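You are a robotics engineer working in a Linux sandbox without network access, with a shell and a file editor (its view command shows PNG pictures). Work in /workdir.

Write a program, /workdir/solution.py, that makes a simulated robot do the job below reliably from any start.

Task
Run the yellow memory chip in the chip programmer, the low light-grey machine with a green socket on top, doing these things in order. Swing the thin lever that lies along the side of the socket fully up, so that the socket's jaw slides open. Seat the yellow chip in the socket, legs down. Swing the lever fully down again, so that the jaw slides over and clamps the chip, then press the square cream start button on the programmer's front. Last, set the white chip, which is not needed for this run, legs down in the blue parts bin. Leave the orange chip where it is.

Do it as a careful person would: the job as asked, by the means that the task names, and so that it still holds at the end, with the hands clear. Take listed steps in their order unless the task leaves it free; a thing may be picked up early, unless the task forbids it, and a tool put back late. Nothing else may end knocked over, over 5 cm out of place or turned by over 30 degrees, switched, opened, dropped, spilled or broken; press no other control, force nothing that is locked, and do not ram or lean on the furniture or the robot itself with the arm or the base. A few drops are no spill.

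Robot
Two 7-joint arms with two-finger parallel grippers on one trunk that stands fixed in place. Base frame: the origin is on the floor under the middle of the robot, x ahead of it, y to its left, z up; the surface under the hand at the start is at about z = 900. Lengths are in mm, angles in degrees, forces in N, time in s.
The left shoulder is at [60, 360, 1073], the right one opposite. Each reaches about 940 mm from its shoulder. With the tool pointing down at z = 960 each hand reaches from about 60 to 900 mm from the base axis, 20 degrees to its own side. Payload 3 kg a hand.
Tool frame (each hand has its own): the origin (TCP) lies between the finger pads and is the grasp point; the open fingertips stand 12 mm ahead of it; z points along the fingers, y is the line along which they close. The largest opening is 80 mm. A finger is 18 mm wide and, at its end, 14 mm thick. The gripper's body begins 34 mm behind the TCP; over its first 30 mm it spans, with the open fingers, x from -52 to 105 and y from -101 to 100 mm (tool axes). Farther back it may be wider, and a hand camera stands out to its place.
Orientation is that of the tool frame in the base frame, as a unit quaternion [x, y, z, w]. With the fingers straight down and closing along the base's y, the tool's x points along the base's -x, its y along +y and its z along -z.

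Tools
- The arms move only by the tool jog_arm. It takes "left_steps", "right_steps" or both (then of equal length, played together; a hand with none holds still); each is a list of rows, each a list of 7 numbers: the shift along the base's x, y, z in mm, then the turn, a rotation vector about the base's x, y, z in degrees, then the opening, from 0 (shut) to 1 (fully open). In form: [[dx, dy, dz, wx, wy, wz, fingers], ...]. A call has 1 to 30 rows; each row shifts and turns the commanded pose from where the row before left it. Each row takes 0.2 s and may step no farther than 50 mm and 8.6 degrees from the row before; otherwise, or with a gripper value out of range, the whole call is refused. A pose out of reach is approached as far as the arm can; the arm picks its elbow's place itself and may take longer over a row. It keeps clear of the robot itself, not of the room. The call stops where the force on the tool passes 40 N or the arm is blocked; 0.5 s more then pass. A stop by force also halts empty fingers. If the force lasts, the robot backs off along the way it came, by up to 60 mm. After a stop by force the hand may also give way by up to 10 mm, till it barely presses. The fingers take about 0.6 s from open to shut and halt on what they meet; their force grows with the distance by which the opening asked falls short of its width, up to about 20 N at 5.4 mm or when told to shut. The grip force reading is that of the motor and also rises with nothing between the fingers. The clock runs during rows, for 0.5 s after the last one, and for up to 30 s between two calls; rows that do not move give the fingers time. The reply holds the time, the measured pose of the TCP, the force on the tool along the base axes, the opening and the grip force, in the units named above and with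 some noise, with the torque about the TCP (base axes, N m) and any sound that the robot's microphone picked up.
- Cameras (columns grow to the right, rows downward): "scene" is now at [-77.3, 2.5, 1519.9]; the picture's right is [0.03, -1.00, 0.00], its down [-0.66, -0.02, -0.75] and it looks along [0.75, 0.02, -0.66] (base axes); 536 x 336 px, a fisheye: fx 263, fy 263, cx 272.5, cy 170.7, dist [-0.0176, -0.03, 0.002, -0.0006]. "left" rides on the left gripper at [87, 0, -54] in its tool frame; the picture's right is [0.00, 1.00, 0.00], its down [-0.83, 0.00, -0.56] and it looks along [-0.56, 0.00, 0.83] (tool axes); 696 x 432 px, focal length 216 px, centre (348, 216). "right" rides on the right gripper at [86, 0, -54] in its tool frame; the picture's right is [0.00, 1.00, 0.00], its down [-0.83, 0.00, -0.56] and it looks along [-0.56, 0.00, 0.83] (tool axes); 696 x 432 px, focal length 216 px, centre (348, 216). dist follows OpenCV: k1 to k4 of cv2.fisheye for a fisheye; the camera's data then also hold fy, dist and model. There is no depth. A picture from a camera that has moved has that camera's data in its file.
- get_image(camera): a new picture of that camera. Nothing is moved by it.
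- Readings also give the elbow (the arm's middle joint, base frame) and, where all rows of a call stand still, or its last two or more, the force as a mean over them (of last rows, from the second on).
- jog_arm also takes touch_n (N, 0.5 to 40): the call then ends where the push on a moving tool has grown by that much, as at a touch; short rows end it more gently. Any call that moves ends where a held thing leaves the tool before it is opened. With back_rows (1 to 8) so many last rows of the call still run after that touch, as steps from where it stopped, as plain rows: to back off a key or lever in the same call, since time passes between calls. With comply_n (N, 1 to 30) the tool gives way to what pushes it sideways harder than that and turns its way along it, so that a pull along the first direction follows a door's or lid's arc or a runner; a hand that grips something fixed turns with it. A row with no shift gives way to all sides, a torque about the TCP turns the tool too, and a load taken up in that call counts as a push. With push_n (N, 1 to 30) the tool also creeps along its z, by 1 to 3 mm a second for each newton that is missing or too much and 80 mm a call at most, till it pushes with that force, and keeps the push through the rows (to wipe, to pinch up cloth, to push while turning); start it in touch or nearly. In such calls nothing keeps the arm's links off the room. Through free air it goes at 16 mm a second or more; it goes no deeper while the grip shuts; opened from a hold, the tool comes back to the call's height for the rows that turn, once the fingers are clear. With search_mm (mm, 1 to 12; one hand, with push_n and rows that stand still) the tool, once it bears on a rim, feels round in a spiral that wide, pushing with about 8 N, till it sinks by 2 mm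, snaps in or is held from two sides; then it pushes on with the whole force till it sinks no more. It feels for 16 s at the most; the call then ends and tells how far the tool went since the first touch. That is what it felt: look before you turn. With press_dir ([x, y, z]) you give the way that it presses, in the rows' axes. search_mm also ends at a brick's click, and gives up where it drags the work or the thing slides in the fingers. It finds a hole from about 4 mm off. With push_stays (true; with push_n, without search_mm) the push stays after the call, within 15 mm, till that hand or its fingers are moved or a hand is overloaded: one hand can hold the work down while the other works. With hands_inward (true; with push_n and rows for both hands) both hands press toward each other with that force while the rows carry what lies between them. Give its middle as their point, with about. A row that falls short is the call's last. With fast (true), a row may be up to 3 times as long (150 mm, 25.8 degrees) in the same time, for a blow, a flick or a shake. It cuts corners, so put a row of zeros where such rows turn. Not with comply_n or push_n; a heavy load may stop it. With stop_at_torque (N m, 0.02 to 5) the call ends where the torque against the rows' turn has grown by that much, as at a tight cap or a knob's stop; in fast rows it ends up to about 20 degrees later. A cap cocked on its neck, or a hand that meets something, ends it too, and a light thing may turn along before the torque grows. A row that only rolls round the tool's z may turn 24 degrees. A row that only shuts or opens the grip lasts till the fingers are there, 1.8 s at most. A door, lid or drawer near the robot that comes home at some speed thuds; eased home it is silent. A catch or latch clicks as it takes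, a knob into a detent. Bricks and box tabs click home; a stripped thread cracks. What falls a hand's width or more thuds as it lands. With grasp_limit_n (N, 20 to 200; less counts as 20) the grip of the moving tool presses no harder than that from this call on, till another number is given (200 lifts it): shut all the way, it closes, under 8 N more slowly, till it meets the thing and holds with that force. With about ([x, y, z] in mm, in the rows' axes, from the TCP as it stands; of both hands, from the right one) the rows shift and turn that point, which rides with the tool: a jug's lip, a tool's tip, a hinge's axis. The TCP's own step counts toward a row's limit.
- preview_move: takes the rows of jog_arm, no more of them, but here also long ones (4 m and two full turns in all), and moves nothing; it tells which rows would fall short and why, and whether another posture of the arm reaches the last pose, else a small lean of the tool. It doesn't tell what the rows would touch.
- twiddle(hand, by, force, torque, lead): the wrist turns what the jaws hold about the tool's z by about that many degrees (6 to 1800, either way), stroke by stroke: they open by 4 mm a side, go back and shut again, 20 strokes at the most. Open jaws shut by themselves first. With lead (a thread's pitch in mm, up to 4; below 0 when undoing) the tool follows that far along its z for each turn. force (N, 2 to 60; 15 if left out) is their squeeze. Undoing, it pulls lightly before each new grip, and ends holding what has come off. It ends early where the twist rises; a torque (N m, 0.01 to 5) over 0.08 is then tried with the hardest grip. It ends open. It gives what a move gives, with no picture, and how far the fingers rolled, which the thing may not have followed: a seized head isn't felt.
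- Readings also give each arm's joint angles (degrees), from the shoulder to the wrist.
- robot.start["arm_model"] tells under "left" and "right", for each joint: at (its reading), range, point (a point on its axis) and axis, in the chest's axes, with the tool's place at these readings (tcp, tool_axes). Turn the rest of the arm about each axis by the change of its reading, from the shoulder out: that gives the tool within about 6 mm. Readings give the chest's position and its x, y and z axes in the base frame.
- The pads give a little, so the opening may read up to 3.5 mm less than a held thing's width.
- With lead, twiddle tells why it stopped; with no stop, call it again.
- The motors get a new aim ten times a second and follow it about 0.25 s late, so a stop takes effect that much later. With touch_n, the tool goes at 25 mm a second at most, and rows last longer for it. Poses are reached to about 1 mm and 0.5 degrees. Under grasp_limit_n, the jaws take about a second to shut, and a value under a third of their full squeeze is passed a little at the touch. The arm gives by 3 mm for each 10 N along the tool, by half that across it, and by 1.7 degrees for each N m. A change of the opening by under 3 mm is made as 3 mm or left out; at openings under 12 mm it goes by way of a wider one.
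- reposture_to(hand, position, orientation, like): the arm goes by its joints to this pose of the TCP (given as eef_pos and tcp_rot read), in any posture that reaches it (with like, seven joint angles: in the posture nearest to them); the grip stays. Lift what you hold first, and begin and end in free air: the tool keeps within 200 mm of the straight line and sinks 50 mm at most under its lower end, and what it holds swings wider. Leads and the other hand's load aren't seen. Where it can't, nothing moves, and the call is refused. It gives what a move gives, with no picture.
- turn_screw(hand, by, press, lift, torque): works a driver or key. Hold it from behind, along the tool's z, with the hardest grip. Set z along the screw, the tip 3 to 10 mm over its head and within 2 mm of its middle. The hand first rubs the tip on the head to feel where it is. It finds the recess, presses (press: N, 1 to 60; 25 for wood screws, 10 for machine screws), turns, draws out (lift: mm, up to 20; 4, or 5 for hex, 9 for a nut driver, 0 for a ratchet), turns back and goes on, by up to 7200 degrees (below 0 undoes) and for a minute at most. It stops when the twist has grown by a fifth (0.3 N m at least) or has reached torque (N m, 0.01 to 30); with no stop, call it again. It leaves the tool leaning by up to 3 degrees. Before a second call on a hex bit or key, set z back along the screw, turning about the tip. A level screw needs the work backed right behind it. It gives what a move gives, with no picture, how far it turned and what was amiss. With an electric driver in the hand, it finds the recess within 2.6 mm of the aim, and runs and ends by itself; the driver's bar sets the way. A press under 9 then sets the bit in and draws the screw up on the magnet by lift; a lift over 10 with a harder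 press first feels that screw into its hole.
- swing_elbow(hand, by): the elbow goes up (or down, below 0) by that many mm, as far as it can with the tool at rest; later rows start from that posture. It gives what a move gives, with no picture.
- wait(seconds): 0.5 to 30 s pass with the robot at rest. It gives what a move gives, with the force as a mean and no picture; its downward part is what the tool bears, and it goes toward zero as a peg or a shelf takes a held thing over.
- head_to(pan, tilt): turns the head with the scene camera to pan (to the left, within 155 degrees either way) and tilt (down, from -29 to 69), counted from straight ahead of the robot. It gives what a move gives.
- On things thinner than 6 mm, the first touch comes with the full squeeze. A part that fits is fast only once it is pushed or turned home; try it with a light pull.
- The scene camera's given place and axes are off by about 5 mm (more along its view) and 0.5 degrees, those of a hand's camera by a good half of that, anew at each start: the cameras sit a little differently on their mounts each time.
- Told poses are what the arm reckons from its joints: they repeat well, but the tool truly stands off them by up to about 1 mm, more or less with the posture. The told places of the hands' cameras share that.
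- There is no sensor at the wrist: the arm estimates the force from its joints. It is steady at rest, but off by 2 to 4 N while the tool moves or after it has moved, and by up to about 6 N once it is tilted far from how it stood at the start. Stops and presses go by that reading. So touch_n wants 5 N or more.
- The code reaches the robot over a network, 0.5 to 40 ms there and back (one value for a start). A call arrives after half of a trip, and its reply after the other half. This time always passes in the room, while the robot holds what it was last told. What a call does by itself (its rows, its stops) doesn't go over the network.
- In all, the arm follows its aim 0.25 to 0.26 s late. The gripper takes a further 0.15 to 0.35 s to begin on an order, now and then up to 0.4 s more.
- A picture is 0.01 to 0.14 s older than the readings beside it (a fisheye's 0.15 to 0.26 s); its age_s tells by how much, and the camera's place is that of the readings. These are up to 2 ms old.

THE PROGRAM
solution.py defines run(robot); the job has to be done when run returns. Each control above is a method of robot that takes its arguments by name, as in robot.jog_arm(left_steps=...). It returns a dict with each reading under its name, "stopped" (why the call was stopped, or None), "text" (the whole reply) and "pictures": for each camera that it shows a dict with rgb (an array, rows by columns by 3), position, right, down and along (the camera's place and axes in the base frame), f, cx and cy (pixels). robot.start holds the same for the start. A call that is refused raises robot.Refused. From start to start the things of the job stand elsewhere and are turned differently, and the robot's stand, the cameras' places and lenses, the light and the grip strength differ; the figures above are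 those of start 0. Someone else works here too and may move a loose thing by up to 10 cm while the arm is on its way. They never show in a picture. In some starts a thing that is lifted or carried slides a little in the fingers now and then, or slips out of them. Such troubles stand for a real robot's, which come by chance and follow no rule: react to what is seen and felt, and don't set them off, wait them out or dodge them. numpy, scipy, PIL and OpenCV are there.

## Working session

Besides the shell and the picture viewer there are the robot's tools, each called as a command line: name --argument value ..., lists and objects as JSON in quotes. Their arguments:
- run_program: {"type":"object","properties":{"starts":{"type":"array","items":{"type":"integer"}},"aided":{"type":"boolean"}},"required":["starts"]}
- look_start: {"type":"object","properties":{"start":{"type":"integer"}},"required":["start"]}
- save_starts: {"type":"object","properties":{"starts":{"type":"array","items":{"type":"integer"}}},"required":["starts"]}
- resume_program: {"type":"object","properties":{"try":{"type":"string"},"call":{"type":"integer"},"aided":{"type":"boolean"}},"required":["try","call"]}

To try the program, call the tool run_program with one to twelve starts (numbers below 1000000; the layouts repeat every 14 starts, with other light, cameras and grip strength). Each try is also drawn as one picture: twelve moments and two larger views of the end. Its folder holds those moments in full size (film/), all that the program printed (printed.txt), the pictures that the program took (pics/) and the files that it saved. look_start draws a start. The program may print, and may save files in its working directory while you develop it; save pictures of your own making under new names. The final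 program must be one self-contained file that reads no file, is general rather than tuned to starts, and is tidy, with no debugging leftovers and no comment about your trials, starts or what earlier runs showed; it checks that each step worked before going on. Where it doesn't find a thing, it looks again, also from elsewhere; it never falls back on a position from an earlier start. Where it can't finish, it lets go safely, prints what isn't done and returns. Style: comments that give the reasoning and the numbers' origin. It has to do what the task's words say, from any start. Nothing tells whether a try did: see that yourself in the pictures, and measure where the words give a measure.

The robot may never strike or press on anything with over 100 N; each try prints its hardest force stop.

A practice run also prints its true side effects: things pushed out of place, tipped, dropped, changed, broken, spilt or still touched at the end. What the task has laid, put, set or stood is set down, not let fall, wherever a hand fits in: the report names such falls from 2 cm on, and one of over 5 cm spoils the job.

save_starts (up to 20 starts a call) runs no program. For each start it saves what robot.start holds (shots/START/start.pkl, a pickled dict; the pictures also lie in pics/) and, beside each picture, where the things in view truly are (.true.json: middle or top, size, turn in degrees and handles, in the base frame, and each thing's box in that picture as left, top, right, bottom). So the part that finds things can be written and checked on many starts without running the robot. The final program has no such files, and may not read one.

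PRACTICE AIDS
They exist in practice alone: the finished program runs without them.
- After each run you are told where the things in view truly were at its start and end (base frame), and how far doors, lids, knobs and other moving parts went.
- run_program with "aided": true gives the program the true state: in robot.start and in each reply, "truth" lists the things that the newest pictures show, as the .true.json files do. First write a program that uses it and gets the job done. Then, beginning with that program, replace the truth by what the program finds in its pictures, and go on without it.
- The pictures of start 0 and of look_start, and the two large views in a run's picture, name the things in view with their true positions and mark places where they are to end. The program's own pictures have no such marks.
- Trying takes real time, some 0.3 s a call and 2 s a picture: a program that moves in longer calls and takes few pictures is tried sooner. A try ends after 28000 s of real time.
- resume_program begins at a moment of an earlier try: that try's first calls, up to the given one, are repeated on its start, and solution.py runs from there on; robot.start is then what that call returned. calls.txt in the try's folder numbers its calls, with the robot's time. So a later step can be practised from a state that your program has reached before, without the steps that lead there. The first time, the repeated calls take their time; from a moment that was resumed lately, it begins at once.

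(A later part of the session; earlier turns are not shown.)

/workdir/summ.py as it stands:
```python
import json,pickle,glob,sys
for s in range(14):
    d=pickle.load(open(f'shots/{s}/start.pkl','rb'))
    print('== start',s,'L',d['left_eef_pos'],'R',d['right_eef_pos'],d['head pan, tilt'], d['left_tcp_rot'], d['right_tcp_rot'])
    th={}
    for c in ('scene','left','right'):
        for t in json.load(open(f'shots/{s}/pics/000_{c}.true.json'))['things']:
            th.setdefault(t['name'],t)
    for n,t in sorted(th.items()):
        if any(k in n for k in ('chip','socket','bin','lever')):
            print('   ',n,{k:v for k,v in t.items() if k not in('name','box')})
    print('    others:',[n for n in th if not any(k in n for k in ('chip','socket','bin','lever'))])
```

```bash
cd /workdir; ls; grep '>>' runs/006_start4/printed.txt | cut -c1-260; tail -n 1 runs/006_start4/printed.txt | cut -c1-1500
```

```text
ba.py
cal.pkl
cal1.py
cal2.py
cal3.pkl
cal3.py
cal4.py
geo.py
lib0.py
mont.py
o1.txt
o2.txt
pics
runs
shots
sock.py
solution.py
start0
summ.py
view.py
x0.pkl
>>across r t26.6 at [ -0.   -0.8 925.9] err [-0.  -0.8  8.4] [-0.2  0.2 -0.1] F [-0.1  0.2  2.6] w 0.0 17.2 stopped in row 12 (right hand): the force on the tool changed by as mu 
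>>along r t34.3 at [  0.2   0.1 925.1] err [0.2 0.1 7.6] [-0.   0.2  0.1] F [0.8 0.1 2.3] w 0.0 17.2 stopped in row 12 (right hand): the force on the tool changed by as mu 
>>diag33 r t42.0 at [ -0.2   0.1 917.3] err [-0.2  0.1 -0.2] [ 0.2 -0.1 -0.1] F [-0.2  0.5  2.7] w 0.0 17.4  
>>outside body||wall, 40 r t51.5 at [-102.    94.2  916.7] err [-0.3 -0.6 -0.8] [ 0.1 -0.1 -0.4] F [ 0.7 -0.3  1.2] w 0.0 17.5  
>>end over rim 85 r t62.0 at [-107.9 -116.5  924.5] err [ 0.5 -0.2  7. ] [ 0.  -0.8  0.1] F [-1.8 -1.3  4.3] w 0.0 17.4 stopped in row 13 (right hand): the force on the tool changed by as mu 
>>end over rim 95 r t68.3 at [-116.3 -124.4  921.3] err [-1.1 -0.8  3.8] [-0.2  0.2 -0.4] F [ 0.4 -1.8  1.4] w 0.0 17.1 stopped in row 16 (right hand): the force on the tool changed by as mu 
>>camera over rim r t75.9 at [ 136.  -126.7  917.5] err [0.  0.1 0. ] [-0.   0.6 -0.1] F [-0.4 -0.6  2.1] w 0.0 17.5  
>>stalk over rim r t82.5 at [ 116.2 -108.1  916.8] err [-0.1  0.3 -0.7] [-0.   0.6  0.1] F [0.4 1.6 2. ] w 0.0 17.5  
{'stopped': None, 'text': 'right hand would fall short: row 1, 2 (row 1: joint 2, 4 at its end (1 is at the shoulder); short by 5.0 mm and 0.0 degrees; no clear posture reaches the last pose from here; it does with the tool turned by [10.0, -11.0, 0.0] degrees about the base axes)', 'right hand would fall short': 'row 1, 2 (row 1: joint 2, 4 at its end (1 is at the shoulder); short by 5.0 mm and 0.0 degrees; no clear posture reaches the last pose from here; it does with the tool turned by [10.0, -11.0, 0.0] degrees about the base axes)', 'truth': [{'name': 'socket lever', 'centre': [695.0, -682.0, 972.0], 'handles': [[690.0, -678.0, 973.0]], 'moves': 'turns', 'axis': [-0.71, -0.71, 0.0], 'pivot': [713.0, -701.0, 970.0], 'now': 85.0, 'shut_open': [0.0, 85.0]},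 {'name': 'boot memory chip', 'centre': [354.0, -283.0, 905.0], 'size': [37.0, 16.0, 9.0], 'yaw': -135.0, 'tilt': 0, 'foot_top_z': [900.0, 909.0]}, {'name': 'chip socket', 'top': [742.0, -672.0, 964.0], 'size': [38.0, 20.0], 'yaw': -135.0}, {'name': 'chip programmer start button', 'centre': [645.0, -665.0, 933.0], 'handles': [[642.0, -662.0, 933.0]], 'moves': 'slides', 'axis': [0.71, -0.71, 0.0], 'now': -0.0, 'shut_open': [0.0, 3.0]}, {'name': 'parts bin', 'top': [598.0, -139.0, 904.0], 'size': [170.0, 120.0], 'yaw': -88.0}, {'name': 'test memory chip', 'centre': [619.0, -343.0, 905.0], 'size': [37.0, 16.0, 9.0], 'yaw': -135.0, 'tilt': 0, 'foot_top_z': [900.0, 909.0]}, {'name': 'resistor substrate', 'centre': [795.0, -252
```

```bash
cd /workdir; cat lib0.py; echo -----; cat ba.py; echo -----; cat sock.py; echo ----; cat cal3.py; echo ----; cat cal4.py; echo; cat view.py; cat geo.py
```

```text
import numpy as np, cv2, pickle
from scipy.spatial.transform import Rotation as Rot
np.set_printoptions(precision=1,suppress=True)
u=np.array([1,-1,0])/2**.5; v=np.array([1,1,0])/2**.5; z=np.array([0,0,1.])
def down(yaw, pitch=0.0):
    R0=np.diag([-1.,1,-1])
    return Rot.from_euler('z',yaw,degrees=True).as_matrix()@Rot.from_euler('y',-pitch,degrees=True).as_matrix()@R0
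def uvz(p): return np.array([p@u,p@v,p[2]])
class B:
    def __init__(s,robot):
        s.r=robot; s.last=robot.start
        if 'right_eef_pos' not in s.last: s.last=robot.wait(seconds=0.5)
        s.g={h:min(1,s.last[h+'_grip_width']/80) for h in('left','right')}; s.n=0
        s.cmd={h:s.pose(h) for h in('left','right')}; s.O=np.zeros(3)
    def pose(s,h):
        return np.array(s.last[h+'_eef_pos'],float),Rot.from_quat(s.last[h+'_tcp_rot']).as_matrix()
    def path(s,h,poses,g=None,step=45,tag='',**kw):
        p0,R0=s.cmd[h]
        if g is not None:s.g[h]=g/80
        rows=[]
        for p,R in poses:
            if R is None:R=R0
            p=np.array(p,float)
            d=p-p0; w=Rot.from_matrix(R@R0.T).as_rotvec(degrees=True)
            n=int(max(1,np.ceil(np.linalg.norm(d)/step),np.ceil(np.linalg.norm(w)/8)))
            rows+=[[*map(float,d/n),*map(float,w/n),s.g[h]]]*n
            p0,R0=p,R
        s.cmd[h]=(p0,R0)
        for i in range(0,len(rows),30):
            s.last=s.r.jog_arm(**{h+'_steps':rows[i:i+30]},**kw)
            if s.last['stopped']:
                s.cmd[h]=s.pose(h); break
        p1,R1=s.pose(h)
        if 'out of reach' in s.last['text']: s.cmd[h]=(p1,R1)
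        extra=[l for l in s.last['text'].split('\n') if not l.startswith(('left_','right_','chest','head','time','right joints','left joints'))]
        print(tag,h[0],'t%.1f'%s.last['time'],'at',uvz(p1-s.O),'err',uvz(p1-p0),Rot.from_matrix(R1@R0.T).as_rotvec(degrees=True),'F',uvz(np.array(s.last[h+'_ft_force'])),'w',s.last[h+'_grip_width'],s.last[h+'_gripper_force'],(s.last['stopped'] or '')[:70],[e for e in extra if not e.startswith('stopped')] or '')
        return s.last
    def move(s,h,p,R=None,g=None,**kw): return s.path(h,[(p,R)],g,**kw)
    def grip(s,h,g,**kw): return s.path(h,[s.cmd[h]],g,**kw)
    def shot(s,cam,name):
        r=s.r.get_image(camera=cam)
        r['reading']={k:x for k,x in s.last.items() if k not in('pictures','truth')}
        pickle.dump(r,open(name+'.pkl','wb'))
        cv2.imwrite(name+'.png',r['pictures'][cam]['rgb'][:,:,::-1])
        for t in r.get('truth',[]):
            if t['name'] in('socket lever','chip programmer start button') and t['now']: print('    ',name,t['name'],t['now'])
            if t['name'] in('boot memory chip',): print('    ',name,t['name'],uvz(np.array(t['centre'])-s.O),t['yaw'],t['tilt'],t['foot_top_z'])
        return r
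-----
import numpy as np, cv2, pickle
from scipy.spatial.transform import Rotation as Rot
from scipy.optimize import least_squares
from scipy.ndimage import map_coordinates
np.set_printoptions(precision=2,suppress=True,linewidth=160)
u=np.array([1,-1,0])/2**.5; v=np.array([1,1,0])/2**.5; z=np.array([0,0,1.])
USE_TCP=True
a_=np.radians(34.13); M=np.array([[0,-np.cos(a_),-np.sin(a_)],[1,0,0],[0,-np.sin(a_),np.cos(a_)]])
def load(f):
    r=pickle.load(open(f,'rb')); p=list(r['pictures'].values())[0]
    p['R']=np.column_stack([p['right'],p['down'],p['along']]); U,_,V=np.linalg.svd(p['R']); p['R']=U@V
    p['lum']=cv2.GaussianBlur(p['rgb'].astype(np.float32).mean(2),(0,0),0.5)
    p['reading']=r.get('reading'); p['truth']=r.get('truth'); p['name']=f
    if p['reading'] and USE_TCP:
        h=list(r['pictures'])[0]; p['hand']=h; rd=p['reading']
        Rt=Rot.from_quat(rd[h+'_tcp_rot']).as_matrix(); p['dR']=Rot.from_matrix(Rt.T@p['R']@M.T).as_rotvec(degrees=True)
        p['Rt']=p['R']@M.T; p['told']=p['position']; p['position']=np.array(rd[h+'_eef_pos'])+p['Rt']@[86.3,0,-53.7]
    return p
def cam(p,c): return p['position']+p['R']@c[:3], p['R']@Rot.from_rotvec(c[3:6],degrees=True).as_matrix()
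def proj(p,c,X):
    C,R=cam(p,c); d=(np.asarray(X,float)-C)@R
    return d[...,:2]/d[...,2:]*p['f']+[p['cx']-.5,p['cy']-.5]
def ray(p,c,q):
    C,R=cam(p,c); d=R@np.array([(q[0]-p['cx']+.5)/p['f'],(q[1]-p['cy']+.5)/p['f'],1]); return C,d/np.linalg.norm(d)
def ortho(p,c,O,ex,ey,w,h,s):
    xs=(np.arange(int(w*s))-w*s/2)/s; ys=(np.arange(int(h*s))-h*s/2)/s
    X=np.asarray(O,float)+xs[None,:,None]*ex+ys[:,None,None]*ey
    q=proj(p,c,X).astype(np.float32)
    return cv2.remap(p['rgb'],q[...,0],q[...,1],cv2.INTER_CUBIC)
def grid(im,w,h,s,step=10):
    im=im.copy()
    for x in range(-int(w/2//step)*step,int(w/2)+1,step):
        for y in range(-int(h/2//step)*step,int(h/2)+1,step):
            cv2.drawMarker(im,(int(x*s+w*s/2),int(y*s+h*s/2)),(255,0,0) if x or y else (255,255,0),cv2.MARKER_CROSS,7,1)
    return im
def find_edges(p,c,X,T,N,pol,r,minstep=6):
    # X points, T tangents, N direction (3D) toward the side that is brighter when pol=+1
    q=proj(p,c,X); t=proj(p,c,X+T*.5)-q; t/=np.linalg.norm(t,axis=1,keepdims=True)
    n=np.stack([-t[:,1],t[:,0]],1); n*=np.sign(((proj(p,c,X+N*.5)-q)*n).sum(1))[:,None]
    s=np.arange(-r-.75,r+.76,.25)
    prof=0
    for k in (-1,0,1):
        P=q[:,None]+s[None,:,None]*n[:,None]+k*t[:,None]
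        prof=prof+map_coordinates(p['lum'],[P[...,1],P[...,0]],order=3,mode='nearest')/3
    g=(prof[:,4:]-prof[:,:-4]); s=s[2:-2]
    g=np.where(pol[:,None]==0,np.abs(g),g*pol[:,None])
    i=g[:,1:-1].argmax(1)+1; a=np.arange(len(i))
    g0,g1,g2=g[a,i-1],g[a,i],g[a,i+1]
    ok=(g1>=g0)&(g1>=g2)&(g1>minstep)&(q[:,0]>3)&(q[:,0]<692)&(q[:,1]>3)&(q[:,1]<385)
    off=s[i]+.25*.5*(g0-g2)/np.minimum(g0-2*g1+g2,-1e-6)
    return q+off[:,None]*n,n,ok
def fit(pics,model,x0,free,radii=(5,3,1.5,1.2),prior=None,verbose=True,scale=.2):
    x=dict(x0)
    for r in radii:
        obs=[]
        for p in pics:
            c,X,T,N,pol,sw,tag=model(p,x,None)
            obs.append(find_edges(p,c,X,T,N,pol,r)+(dict(x),tag))
        def res(a,split=False):
            y=dict(x); y.update(zip(free,a)); out=[]
            for p,(q,n,ok,xv,tag) in zip(pics,obs):
                c,X,T,N,pol,sw,_=model(p,y,xv)
                out.append((((proj(p,c,X)-q)*n).sum(1)-sw*pol)[ok])
            if split: return out
            if prior: out.append([(y[k]-m)/s*scale for k,(m,s) in prior.items()])
            return np.concatenate(out)
        s=least_squares(res,[x[k] for k in free],loss='soft_l1' if r>2 else 'cauchy',f_scale=scale*(2 if r>2 else 1),diff_step=None,x_scale='jac')
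        x.update(zip(free,s.x))
    if verbose:
        print({k:round(float(x[k]),2) for k in free})
        for p,o,e in zip(pics,obs,res(s.x,True)):
            tag=o[4][o[2]]
            print(p['name'][-20:],len(e),'/',len(o[2]),'mad %.2f'%np.median(np.abs(e)),' '.join('%s:%.2f'%(t,np.median(e[tag==t])) for t in dict.fromkeys(tag)) if verbose>1 else '')
    return x
def segs(E,step=1.5):
    X=[];T=[];N=[];pol=[];tag=[]
    for name,a,b,n,pl,k in E:
        a=np.array(a,float);b=np.array(b,float)
        X.append(a+(b-a)*np.linspace(0,1,k)[:,None]);T+=[(b-a)/np.linalg.norm(b-a)]*k;N+=[n]*k;pol+=[pl]*k;tag+=[name]*k
    return np.vstack(X),np.array(T),np.array(N,float),np.array(pol),np.array(tag)
def cpar(x): return np.array([x['c%d'%i] for i in range(6)])
-----
from ba import *
# socket frame: x = u (to the back), y = v (to the left), z up from the rim's top
def sockmodel(p,x,xv):
    xv=xv or x; c=cpar(x); k=p['grp']
    def pose(x): return np.array([x['x'+k],x['y'+k],x['z']]),Rot.from_euler('z',x['yaw'+k],degrees=True).as_matrix()
    O,R=pose(xv); C=(cam(p,cpar(xv))[0]-O)@R
    O,R=pose(x); a,b,H=x['a'],x['b'],x['H']; pa,pb=x['pa'],x['pb']; E=[]
    vis=lambda d:d>8
    for s,nm in ((1,'B'),(-1,'F')):
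        d=s*C[0]-xv['a']
        if d<-4: E.append((nm+'t',[s*a,-b+2,0],[s*a,b-2,0],[s,0,0],1,24))
        if d>25: E+=[(nm+'b',[s*a,-b+2,-H],[s*a,b-2,-H],[s,0,0],1,24),(nm+'e',[s*a,-b+2,0],[s*a,b-2,0],[s,0,0],-1,12)]
    for s,nm in ((1,'L'),(-1,'R')):
        d=s*C[1]-xv['b']
        sp=[(-a+2,a-2,16)] if s>0 else [(-a+1.5,-a+4,3),(a-4,a-1.5,3)]
        for x0,x1,n in sp:
            if d<-4: E.append((nm+'t',[x0,s*b,0],[x1,s*b,0],[0,s,0],1,n))
            if d>25: E+=[(nm+'b',[x0,s*b,-H],[x1,s*b,-H],[0,s,0],1,n),(nm+'e',[x0,s*b,0],[x1,s*b,0],[0,s,0],-1,n)]
        if s*C[1]<-25: E.append(('p'+nm,[-8,s*pb,0],[3,s*pb,0],[0,s,0],1,10))
    if abs(C[1])>50: E.append(('pF',[-pa,-17,0],[-pa,-14,0],[-1,0,0],1,3))
    X,T,N,pol,tag=segs(E)
    return c,O+X@R.T,T@R.T,N@R.T,pol,x['sw'],tag
if __name__=='__main__':
    pics=[load(f'runs/002_start0/{n}.pkl') for n in 'bcdefg']
    for p in pics: p['grp']='0'
    x=dict(x0=742.6,y0=-671.5,z=969,yaw0=-45,a=17.5,b=26.5,H=5,pa=10,pb=19,sw=0,**{'c%d'%i:0 for i in range(6)})
    pr={**{'c%d'%i:(0,3 if i<3 else .3) for i in range(6)},'z':(969,.05)}
    x=fit(pics,sockmodel,x,['x0','y0','z','yaw0','c0','c1','c2'],radii=(7,5,3),prior=pr)
    x=fit(pics,sockmodel,x,list(x),radii=(2,1.5,1.2,1.2),prior=pr,verbose=2)
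    pickle.dump(x,open('x0.pkl','wb'))
    c=cpar(x)
    O=np.array([x['x0'],x['y0'],x['z']])
    ims=[grid(ortho(pics[i],c,O,-v,-u,80,50,10),80,50,10) for i in (1,3,4)]
    for n in 'jkl':
        p=load(f'runs/002_start0/{n}.pkl'); e=np.array([np.cos(np.radians(-100)),np.sin(np.radians(-100)),0])
        ims.append(grid(ortho(p,c,[363,-279,909],e,np.cross(e,z),50,31.25,16),50,31.25,16,5))
    cv2.imwrite('pics/v.png',np.hstack([np.vstack(ims[:3]),np.vstack(ims[3:])])[:,:,::-1])
----
from sock import *
import sys
cal=pickle.load(open('cal.pkl','rb'))
def fingermodel(p,x,xv):
    c=cpar(x); rd=p['reading']; h=p.get('hand','right')
    O=np.array(rd[h+'_eef_pos']); R=p['Rt']; w=rd[h+'_grip_width']/2
    E=[]
    for s,nm in ((1,'p'),(-1,'m')):
        E.append((nm+'F',[10.5,s*(w+x['y1']),-4.5],[10.5,s*(w+x['y2']),7],[0,s,0],1,24))
        E.append((nm+'T',[8,s*(w+x['y3']),-6.7],[-8,s*(w+x['y4']),-6.7],[0,s,0],1,20))
    X,T,N,pol,tag=segs(E)
    return c,O+X@R.T,T@R.T,N@R.T,pol,x['sw'],tag
per=['x0','y0','z','yaw0','sw']+['c%d'%i for i in range(6)]
def local(x,st):
    if x is None: return None
    y=dict(x); y.update({k:x[f'{k}_{st}'] for k in per}); return y
def joint(p,x,xv): return (fingermodel if p['kind']=='f' else sockmodel)(p,local(x,p['st']),local(xv,p['st']))
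if __name__=='__main__':
    pics=[]; x=dict(a=18,b=27.3,H=4.5,pa=10,pb=19.4,y1=8,y2=8,y3=6.8,y4=6.8); pr={}
    for st in cal:
        for kind,names in (('s','s0 s1 s2 s3 s4 s5 s6 s7 s8 s9'),('f','s1 s5')):
            for n in names.split():
                p=load(f'runs/005_start{st}/{n}.pkl'); p.update(st=st,kind=kind,grp='0'); pics.append(p)
                if len(sys.argv)>1:
                    rd=p['reading']; p['Rt']=Rot.from_quat(rd['right_tcp_rot']).as_matrix(); p['R']=p['Rt']@M; p['position']=np.array(rd['right_eef_pos'])+p['Rt']@[86.3,0,-53.7]
        x.update({f'{k}_{st}':cal[st][k] for k in per}); pr.update({f'c{i}_{st}':(0,3 if i<3 else .3) for i in range(6)})
    x=fit(pics,joint,x,list(x),radii=(3,2,1.2),prior=pr,verbose=1)
    pickle.dump(x,open('cal3.pkl','wb'))
----
from cal3 import *
X3=pickle.load(open('cal3.pkl','rb'))
def chipmodel(p,x,xv):
    st=p['st']; c=cpar(local(X3,st))
    O=np.array([x[f'x{st}'],x[f'y{st}'],x[f'z{st}']]);R=Rot.from_euler('z',x[f'w{st}'],degrees=True).as_matrix();h=x['h'];E=[]
    for nm,a,b in (('L',x['l0'],x['l1']),('S',x['s0'],x['s1'])):
        E+=[(nm+'0',[a,-5,0],[a,5,0],[1,0,0],1,10),(nm+'1',[b,-5,0],[b,5,0],[-1,0,0],1,10),(nm+'+',[a+1.5,h,0],[b-1.5,h,0],[0,-1,0],1,10),(nm+'-',[a+1.5,-h,0],[b-1.5,-h,0],[0,1,0],1,10)]
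    X,T,N,pol,tag=segs(E)
    return c,O+X@R.T,T@R.T,N@R.T,pol,-x[f'sw{st}'],tag
def binmodel(p,x,xv):
    st=p['st']; c=cpar(local(X3,st))
    O=np.array([x[f'x{st}'],x[f'y{st}'],x['z']]);R=Rot.from_euler('z',x[f'w{st}'],degrees=True).as_matrix();a,b=x['a'],x['b'];E=[]
    xv=xv or x
    C=(p['position']-[xv[f'x{st}'],xv[f'y{st}'],0])@Rot.from_euler('z',xv[f'w{st}'],degrees=True).as_matrix()
    for s in (1,-1):
        if s*C[0]<90: E.append(('a%d'%s,[s*a,-50,0],[s*a,50,0],[-s,0,0],1,20))
        if s*C[1]<65: E.append(('b%d'%s,[-70,s*b,0],[70,s*b,0],[0,-s,0],1,20))
    X,T,N,pol,tag=segs(E)
    return c,O+X@R.T,T@R.T,N@R.T,pol,0,tag
pics=[];x=dict(l0=-18.2,l1=-4.2,s0=7.1,s1=17.6,h=6.5)
for st,C in ((0,(363,-279,-100)),(3,(354,-283,-135)),(11,(313,-296,-140))):
    for n in 'c1 c2 c3 c4'.split():
        p=load(f'runs/005_start{st}/{n}.pkl'); p['st']=st; pics.append(p)
    x.update({f'x{st}':C[0],f'y{st}':C[1],f'z{st}':909,f'w{st}':C[2],f'sw{st}':0})
x=fit(pics,chipmodel,x,[k for k in x if k!='l0'],radii=(3,2,1.2,1.2),verbose=1)
pics=[];x=dict(a=99,b=74,z=960)
for st,C in ((0,(577,-169,12)),(3,(617,-164,-126)),(11,(469,-315,57))):
    for n in 'n0 n1 n2'.split():
        p=load(f'runs/005_start{st}/{n}.pkl'); p['st']=st; pics.append(p); f=p['rgb'].astype(np.float32); p['lum']=cv2.GaussianBlur(f[...,2]-f[...,1],(0,0),.6)
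    x.update({f'x{st}':C[0],f'y{st}':C[1],f'w{st}':C[2]})
x=fit(pics,binmodel,x,list(x),radii=(5,3,2,1.5),verbose=0);print(x)

import sys,cv2,numpy as np
# view.py out cols scale files...   (pictures are turned by 180 degrees so that they read upright)
out,cols,sc=sys.argv[1],int(sys.argv[2]),float(sys.argv[3])
ims=[]
for f in sys.argv[4:]:
    im=cv2.imread(f)
    if im.shape[1]==696: im=im[::-1,::-1]
    im=cv2.resize(im,(int(696*sc),int(432*sc)),interpolation=cv2.INTER_CUBIC)
    cv2.putText(im,f.split('/')[-1],(10,25),0,0.7,(0,255,255),2); ims.append(im)
while len(ims)%cols: ims.append(ims[0]*0)
cv2.imwrite(out,np.vstack([np.hstack(ims[i:i+cols]) for i in range(0,len(ims),cols)]))
import numpy as np, cv2, pickle
u=np.array([1,-1,0])/2**.5; v=np.array([1,1,0])/2**.5; z=np.array([0,0,1.])
def load(f):
    r=pickle.load(open(f,'rb')); return list(r['pictures'].values())[0]
def proj(p,X):
    d=np.asarray(X,float)-p['position']
    a=d@p['along']
    return np.stack([p['cx']+p['f']*(d@p['right'])/a,p['cy']+p['f']*(d@p['down'])/a],-1)
def ortho(p,O,ex,ey,w,h,s):
    # picture x along ex, picture y along ey; O in the centre
    xs=(np.arange(int(w*s))-w*s/2)/s; ys=(np.arange(int(h*s))-h*s/2)/s
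    X=np.asarray(O,float)+xs[None,:,None]*ex+ys[:,None,None]*ey
    q=proj(p,X).astype(np.float32)
    return cv2.remap(p['rgb'],q[...,0],q[...,1],cv2.INTER_CUBIC)
def grid(im,w,h,s,step=10):
    im=im.copy()
    for x in range(-int(w/2//step)*step,int(w/2)+1,step):
        for y in range(-int(h/2//step)*step,int(h/2)+1,step):
            cv2.drawMarker(im,(int(x*s+w*s/2),int(y*s+h*s/2)),(255,0,0) if x or y else (255,255,0),cv2.MARKER_CROSS,7,1)
    return im
```

```bash
cd /workdir; cat solution.py; python view.py pics/v.png 2 1.3 runs/006_start4/a.png runs/006_start4/b.png; python summ.py 2>/dev/null | cut -c1-220 | head -40
```

```text
import numpy as np, cv2, pickle
from scipy.spatial.transform import Rotation as Rot
np.set_printoptions(precision=1,suppress=True)
u=np.array([1,-1,0])/2**.5; v=np.array([1,1,0])/2**.5; z=np.array([0,0,1.])
def down(yaw, pitch=0.0):
    R0=np.diag([-1.,1,-1])
    return Rot.from_euler('z',yaw,degrees=True).as_matrix()@Rot.from_euler('y',-pitch,degrees=True).as_matrix()@R0
def uvz(p): return np.array([p@u,p@v,p[2]])
class B:
    def __init__(s,robot):
        s.r=robot; s.last=robot.start
        if 'right_eef_pos' not in s.last: s.last=robot.wait(seconds=0.5)
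        s.g={h:min(1,s.last[h+'_grip_width']/80) for h in('left','right')}; s.n=0
        s.cmd={h:s.pose(h) for h in('left','right')}; s.O=np.zeros(3)
    def pose(s,h):
        return np.array(s.last[h+'_eef_pos'],float),Rot.from_quat(s.last[h+'_tcp_rot']).as_matrix()
    def path(s,h,poses,g=None,step=45,tag='',**kw):
        p0,R0=s.cmd[h]
        if g is not None:s.g[h]=g/80
        rows=[]
        for p,R in poses:
            if R is None:R=R0
            p=np.array(p,float)
            d=p-p0; w=Rot.from_matrix(R@R0.T).as_rotvec(degrees=True)
            n=int(max(1,np.ceil(np.linalg.norm(d)/step),np.ceil(np.linalg.norm(w)/8)))
            rows+=[[*map(float,d/n),*map(float,w/n),s.g[h]]]*n
            p0,R0=p,R
        s.cmd[h]=(p0,R0)
        for i in range(0,len(rows),30):
            s.last=s.r.jog_arm(**{h+'_steps':rows[i:i+30]},**kw)
            if s.last['stopped']:
                s.cmd[h]=s.pose(h); break
        p1,R1=s.pose(h)
        if 'out of reach' in s.last['text']: s.cmd[h]=(p1,R1)
        extra=[l for l in s.last['text'].split('\n') if not l.startswith(('left_','right_','chest','head','time','right joints','left joints'))]
        print(tag,h[0],'t%.1f'%s.last['time'],'at',uvz(p1-s.O),'err',uvz(p1-p0),Rot.from_matrix(R1@R0.T).as_rotvec(degrees=True),'F',uvz(np.array(s.last[h+'_ft_force'])),'w',s.last[h+'_grip_width'],s.last[h+'_gripper_force'],(s.last['stopped'] or '')[:70],[e for e in extra if not e.startswith('stopped')] or '')
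        return s.last
    def move(s,h,p,R=None,g=None,**kw): return s.path(h,[(p,R)],g,**kw)
    def grip(s,h,g,**kw): return s.path(h,[s.cmd[h]],g,**kw)
    def shot(s,cam,name):
        r=s.r.get_image(camera=cam)
        r['reading']={k:x for k,x in s.last.items() if k not in('pictures','truth')}
        pickle.dump(r,open(name+'.pkl','wb'))
        cv2.imwrite(name+'.png',r['pictures'][cam]['rgb'][:,:,::-1])
        for t in r.get('truth',[]):
            if t['name'] in('socket lever','chip programmer start button') and t['now']: print('    ',name,t['name'],t['now'])
            if t['name'] in('boot memory chip',): print('    ',name,t['name'],uvz(np.array(t['centre'])-s.O),t['yaw'],t['tilt'],t['foot_top_z'])
        return r
def run(robot):
    b=B(robot); h='right'
    def T(r,n): return [t for t in r['truth'] if t['name']==n][0]
    Bn=T(robot.start,'parts bin'); P=np.array(Bn['top']); b.O=P*[1,1,0]
    b.move('left',[500,200,1200])
    b.move('left',[500,30,1120],down(-90,45))
    b.move(h,[500,-150,1130],down(0),g=20); b.last=robot.wait(seconds=.5); b.shot('left','a')
    b.move(h,[500,-170,1130],down(-90),g=20); b.last=robot.wait(seconds=.5); b.shot('left','b')
    b.move(h,[500,-300,1130],down(0),g=0)
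    b.move('left',[500,300,1200],down(0))
    y=Bn['yaw']; ex=np.array([np.cos(np.radians(y)),np.sin(np.radians(y)),0]); ey=np.cross(z,ex)
    def probe(tag,a,c,hd):
        p=P*[1,1,0]+a*ex+c*ey
        b.move(h,p+1000*z,down(y+hd)); b.move(h,p+935*z)
        b.move(h,p+917.5*z,step=1,touch_n=5,tag='>>'+tag); b.move(h,p+1000*z)
    probe('across',0,0,0)
    probe('along',0,0,90)
    probe('diag33',0,0,57)
    probe('outside body||wall, 40',-139,0,180)
    probe('end over rim 85',0,-74-85,0)
    probe('end over rim 95',0,-74-95,0)
    probe('camera over rim',99+87,0,0)
    probe('stalk over rim',99+60,0,0)
    print(robot.preview_move(right_steps=[[-300,-100,-80,0,0,0,0],[0,0,0,0,0,-140,0]]))
== start 0 L [519.2, -29.1, 1174.4] R [422.5, -509.6, 1188.2] [1.7, 41.4] [-0.001, 1.0, 0.0, 0.0] [0.0, 1.0, 0.0, 0.0]
    blank memory chip {'centre': [658.0, 21.0, 905.0], 'size': [37.0, 16.0, 9.0], 'yaw': -45.0, 'tilt': 0, 'foot_top_z': [900.0, 909.0]}
    boot memory chip {'centre': [363.0, -279.0, 905.0], 'size': [37.0, 16.0, 9.0], 'yaw': -100.0, 'tilt': 0, 'foot_top_z': [900.0, 909.0]}
    chip eraser start button {'centre': [755.0, -463.0, 933.0], 'handles': [[752.0, -460.0, 933.0]], 'moves': 'slides', 'axis': [0.71, -0.71, 0.0], 'now': -0.0, 'shut_open': [0.0, 3.0]}
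    chip programmer start button {'centre': [645.0, -664.0, 933.0], 'handles': [[643.0, -662.0, 933.0]], 'moves': 'slides', 'axis': [0.71, -0.71, 0.0], 'now': -0.0, 'shut_open': [0.0, 3.0]}
    chip socket {'top': [743.0, -671.0, 964.0], 'size': [38.0, 20.0], 'yaw': -135.0}
    parts bin {'top': [577.0, -169.0, 904.0], 'size': [170.0, 120.0], 'yaw': 12.0}
    socket jaw {'centre': [749.0, -678.0, 967.0], 'moves': 'slides', 'axis': [-0.71, 0.71, 0.0], 'now': 4.3, 'shut_open': [0.0, 4.0]}
    test memory chip {'centre': [619.0, -343.0, 905.0], 'size': [37.0, 16.0, 9.0], 'yaw': -135.0, 'tilt': 0, 'foot_top_z': [900.0, 909.0]}
    others: ['rechargeable cell', 'air nozzle', 'cell charger start button', 'cell charger', 'resistor substrate']
== start 1 L [475.9, -92.4, 1186.4] R [374.7, -402.9, 1216.2] [-8.9, 39.9] [0.0, 1.0, 0.0, -0.001] [0.0, 1.0, 0.0, 0.0]
    blank memory chip {'centre': [638.0, 20.0, 905.0], 'size': [37.0, 16.0, 9.0], 'yaw': -55.0, 'tilt': 0, 'foot_top_z': [900.0, 909.0]}
    boot memory chip {'centre': [354.0, -283.0, 905.0], 'size': [37.0, 16.0, 9.0], 'yaw': -135.0, 'tilt': 0, 'foot_top_z': [900.0, 909.0]}
    chip programmer start button {'centre': [645.0, -664.0, 933.0], 'handles': [[643.0, -662.0, 933.0]], 'moves': 'slides', 'axis': [0.71, -0.71, 0.0], 'now': -0.0, 'shut_open': [0.0, 3.0]}
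    chip socket {'top': [743.0, -671.0, 964.0], 'size': [38.0, 20.0], 'yaw': -135.0}
    parts bin {'top': [593.0, -176.0, 904.0], 'size': [170.0, 120.0], 'yaw': 32.0}
    socket lever {'centre': [696.0, -682.0, 972.0], 'handles': [[690.0, -677.0, 973.0]], 'moves': 'turns', 'axis': [-0.71, -0.71, 0.0], 'pivot': [714.0, -700.0, 970.0], 'now': 85.0, 'shut_open': [0.0, 85.0]}
    test memory chip {'centre': [619.0, -343.0, 905.0], 'size': [37.0, 16.0, 9.0], 'yaw': -135.0, 'tilt': 0, 'foot_top_z': [900.0, 909.0]}
    others: ['rechargeable cell']
== start 2 L [334.8, -33.0, 1146.5] R [192.3, -758.6, 1176.5] [-21.6, 24.1] [-0.001, 1.0, 0.0, 0.0] [0.0, 1.0, 0.0, 0.0]
    blank memory chip {'centre': [665.0, 33.0, 905.0], 'size': [37.0, 16.0, 9.0], 'yaw': -124.0, 'tilt': 0, 'foot_top_z': [900.0, 909.0]}
    boot memory chip {'centre': [340.0, -277.0, 905.0], 'size': [37.0, 16.0, 9.0], 'yaw': -18.0, 'tilt': 0, 'foot_top_z': [900.0, 909.0]}
    chip programmer start button {'centre': [645.0, -664.0, 933.0], 'handles': [[643.0, -662.0, 933.0]], 'moves': 'slides', 'axis': [0.71, -0.71, 0.0], 'now': -0.0, 'shut_open': [0.0, 3.0]}
    chip socket {'top': [743.0, -671.0, 964.0], 'size': [38.0, 20.0], 'yaw': -135.0}
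    parts bin {'top': [523.0, -173.0, 904.0], 'size': [170.0, 120.0], 'yaw': 166.0}
    socket lever {'centre': [696.0, -682.0, 972.0], 'handles': [[690.0, -677.0, 973.0]], 'moves': 'turns', 'axis': [-0.71, -0.71, 0.0], 'pivot': [714.0, -700.0, 970.0], 'now': 85.0, 'shut_open': [0.0, 85.0]}
    others: ['circuit board', 'rechargeable cell', 'air nozzle', 'ultrasonic bath start button', 'flux brush', 'sponge', 'bath cup', 'ultrasonic bath']
== start 3 L [477.1, -86.5, 1208.6] R [192.4, -758.4, 1156.0] [-24.1, 28.5] [0.0, 1.0, 0.001, -0.001] [0.0, 1.0, 0.0, 0.0]
    blank memory chip {'centre': [658.0, 21.0, 905.0], 'size': [37.0, 16.0, 9.0], 'yaw': -45.0, 'tilt': 0, 'foot_top_z': [900.0, 909.0]}
    boot memory chip {'centre': [354.0, -283.0, 905.0], 'size': [37.0, 16.0, 9.0], 'yaw': -135.0, 'tilt': 0, 'foot_top_z': [900.0, 909.0]}
    chip programmer start button {'centre': [645.0, -665.0, 933.0], 'handles': [[642.0, -662.0, 933.0]], 'moves': 'slides', 'axis': [0.71, -0.71, 0.0], 'now': -0.0, 'shut_open': [0.0, 3.0]}
    chip socket {'top': [742.0, -672.0, 964.0], 'size': [38.0, 20.0], 'yaw': -135.0}
    parts bin {'top': [617.0, -164.0, 904.0], 'size': [170.0, 120.0], 'yaw': -126.0}
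    socket lever {'centre': [695.0, -682.0, 972.0], 'handles': [[690.0, -678.0, 973.0]], 'moves': 'turns', 'axis': [-0.71, -0.71, 0.0], 'pivot': [713.0, -701.0, 970.0], 'now': 85.0, 'shut_open': [0.0, 85.0]}
    others: ['circuit board', 'rechargeable cell', 'air nozzle', 'ultrasonic bath start button', 'flux brush', 'sponge', 'bath cup', 'ultrasonic bath']
== start 4 L [480.1, -70.5, 1211.6] R [192.2, -758.4, 1163.5] [-10.0, 58.0] [0.0, 1.0, 0.0, 0.0] [0.0, 1.0, 0.0, 0.0]
    blank memory chip {'centre': [651.0, 37.0, 905.0], 'size': [37.0, 16.0, 9.0], 'yaw': 8.0, 'tilt': 0, 'foot_top_z': [900.0, 909.0]}
    boot memory chip {'centre': [354.0, -283.0, 905.0], 'size': [37.0, 16.0, 9.0], 'yaw': -135.0, 'tilt': 0, 'foot_top_z': [900.0, 909.0]}
    chip programmer start button {'centre': [645.0, -665.0, 933.0], 'handles': [[642.0, -662.0, 933.0]], 'moves': 'slides', 'axis': [0.71, -0.71, 0.0], 'now': -0.0, 'shut_open': [0.0, 3.0]}
    chip socket {'top': [742.0, -672.0, 964.0], 'size': [38.0, 20.0], 'yaw': -135.0}
```

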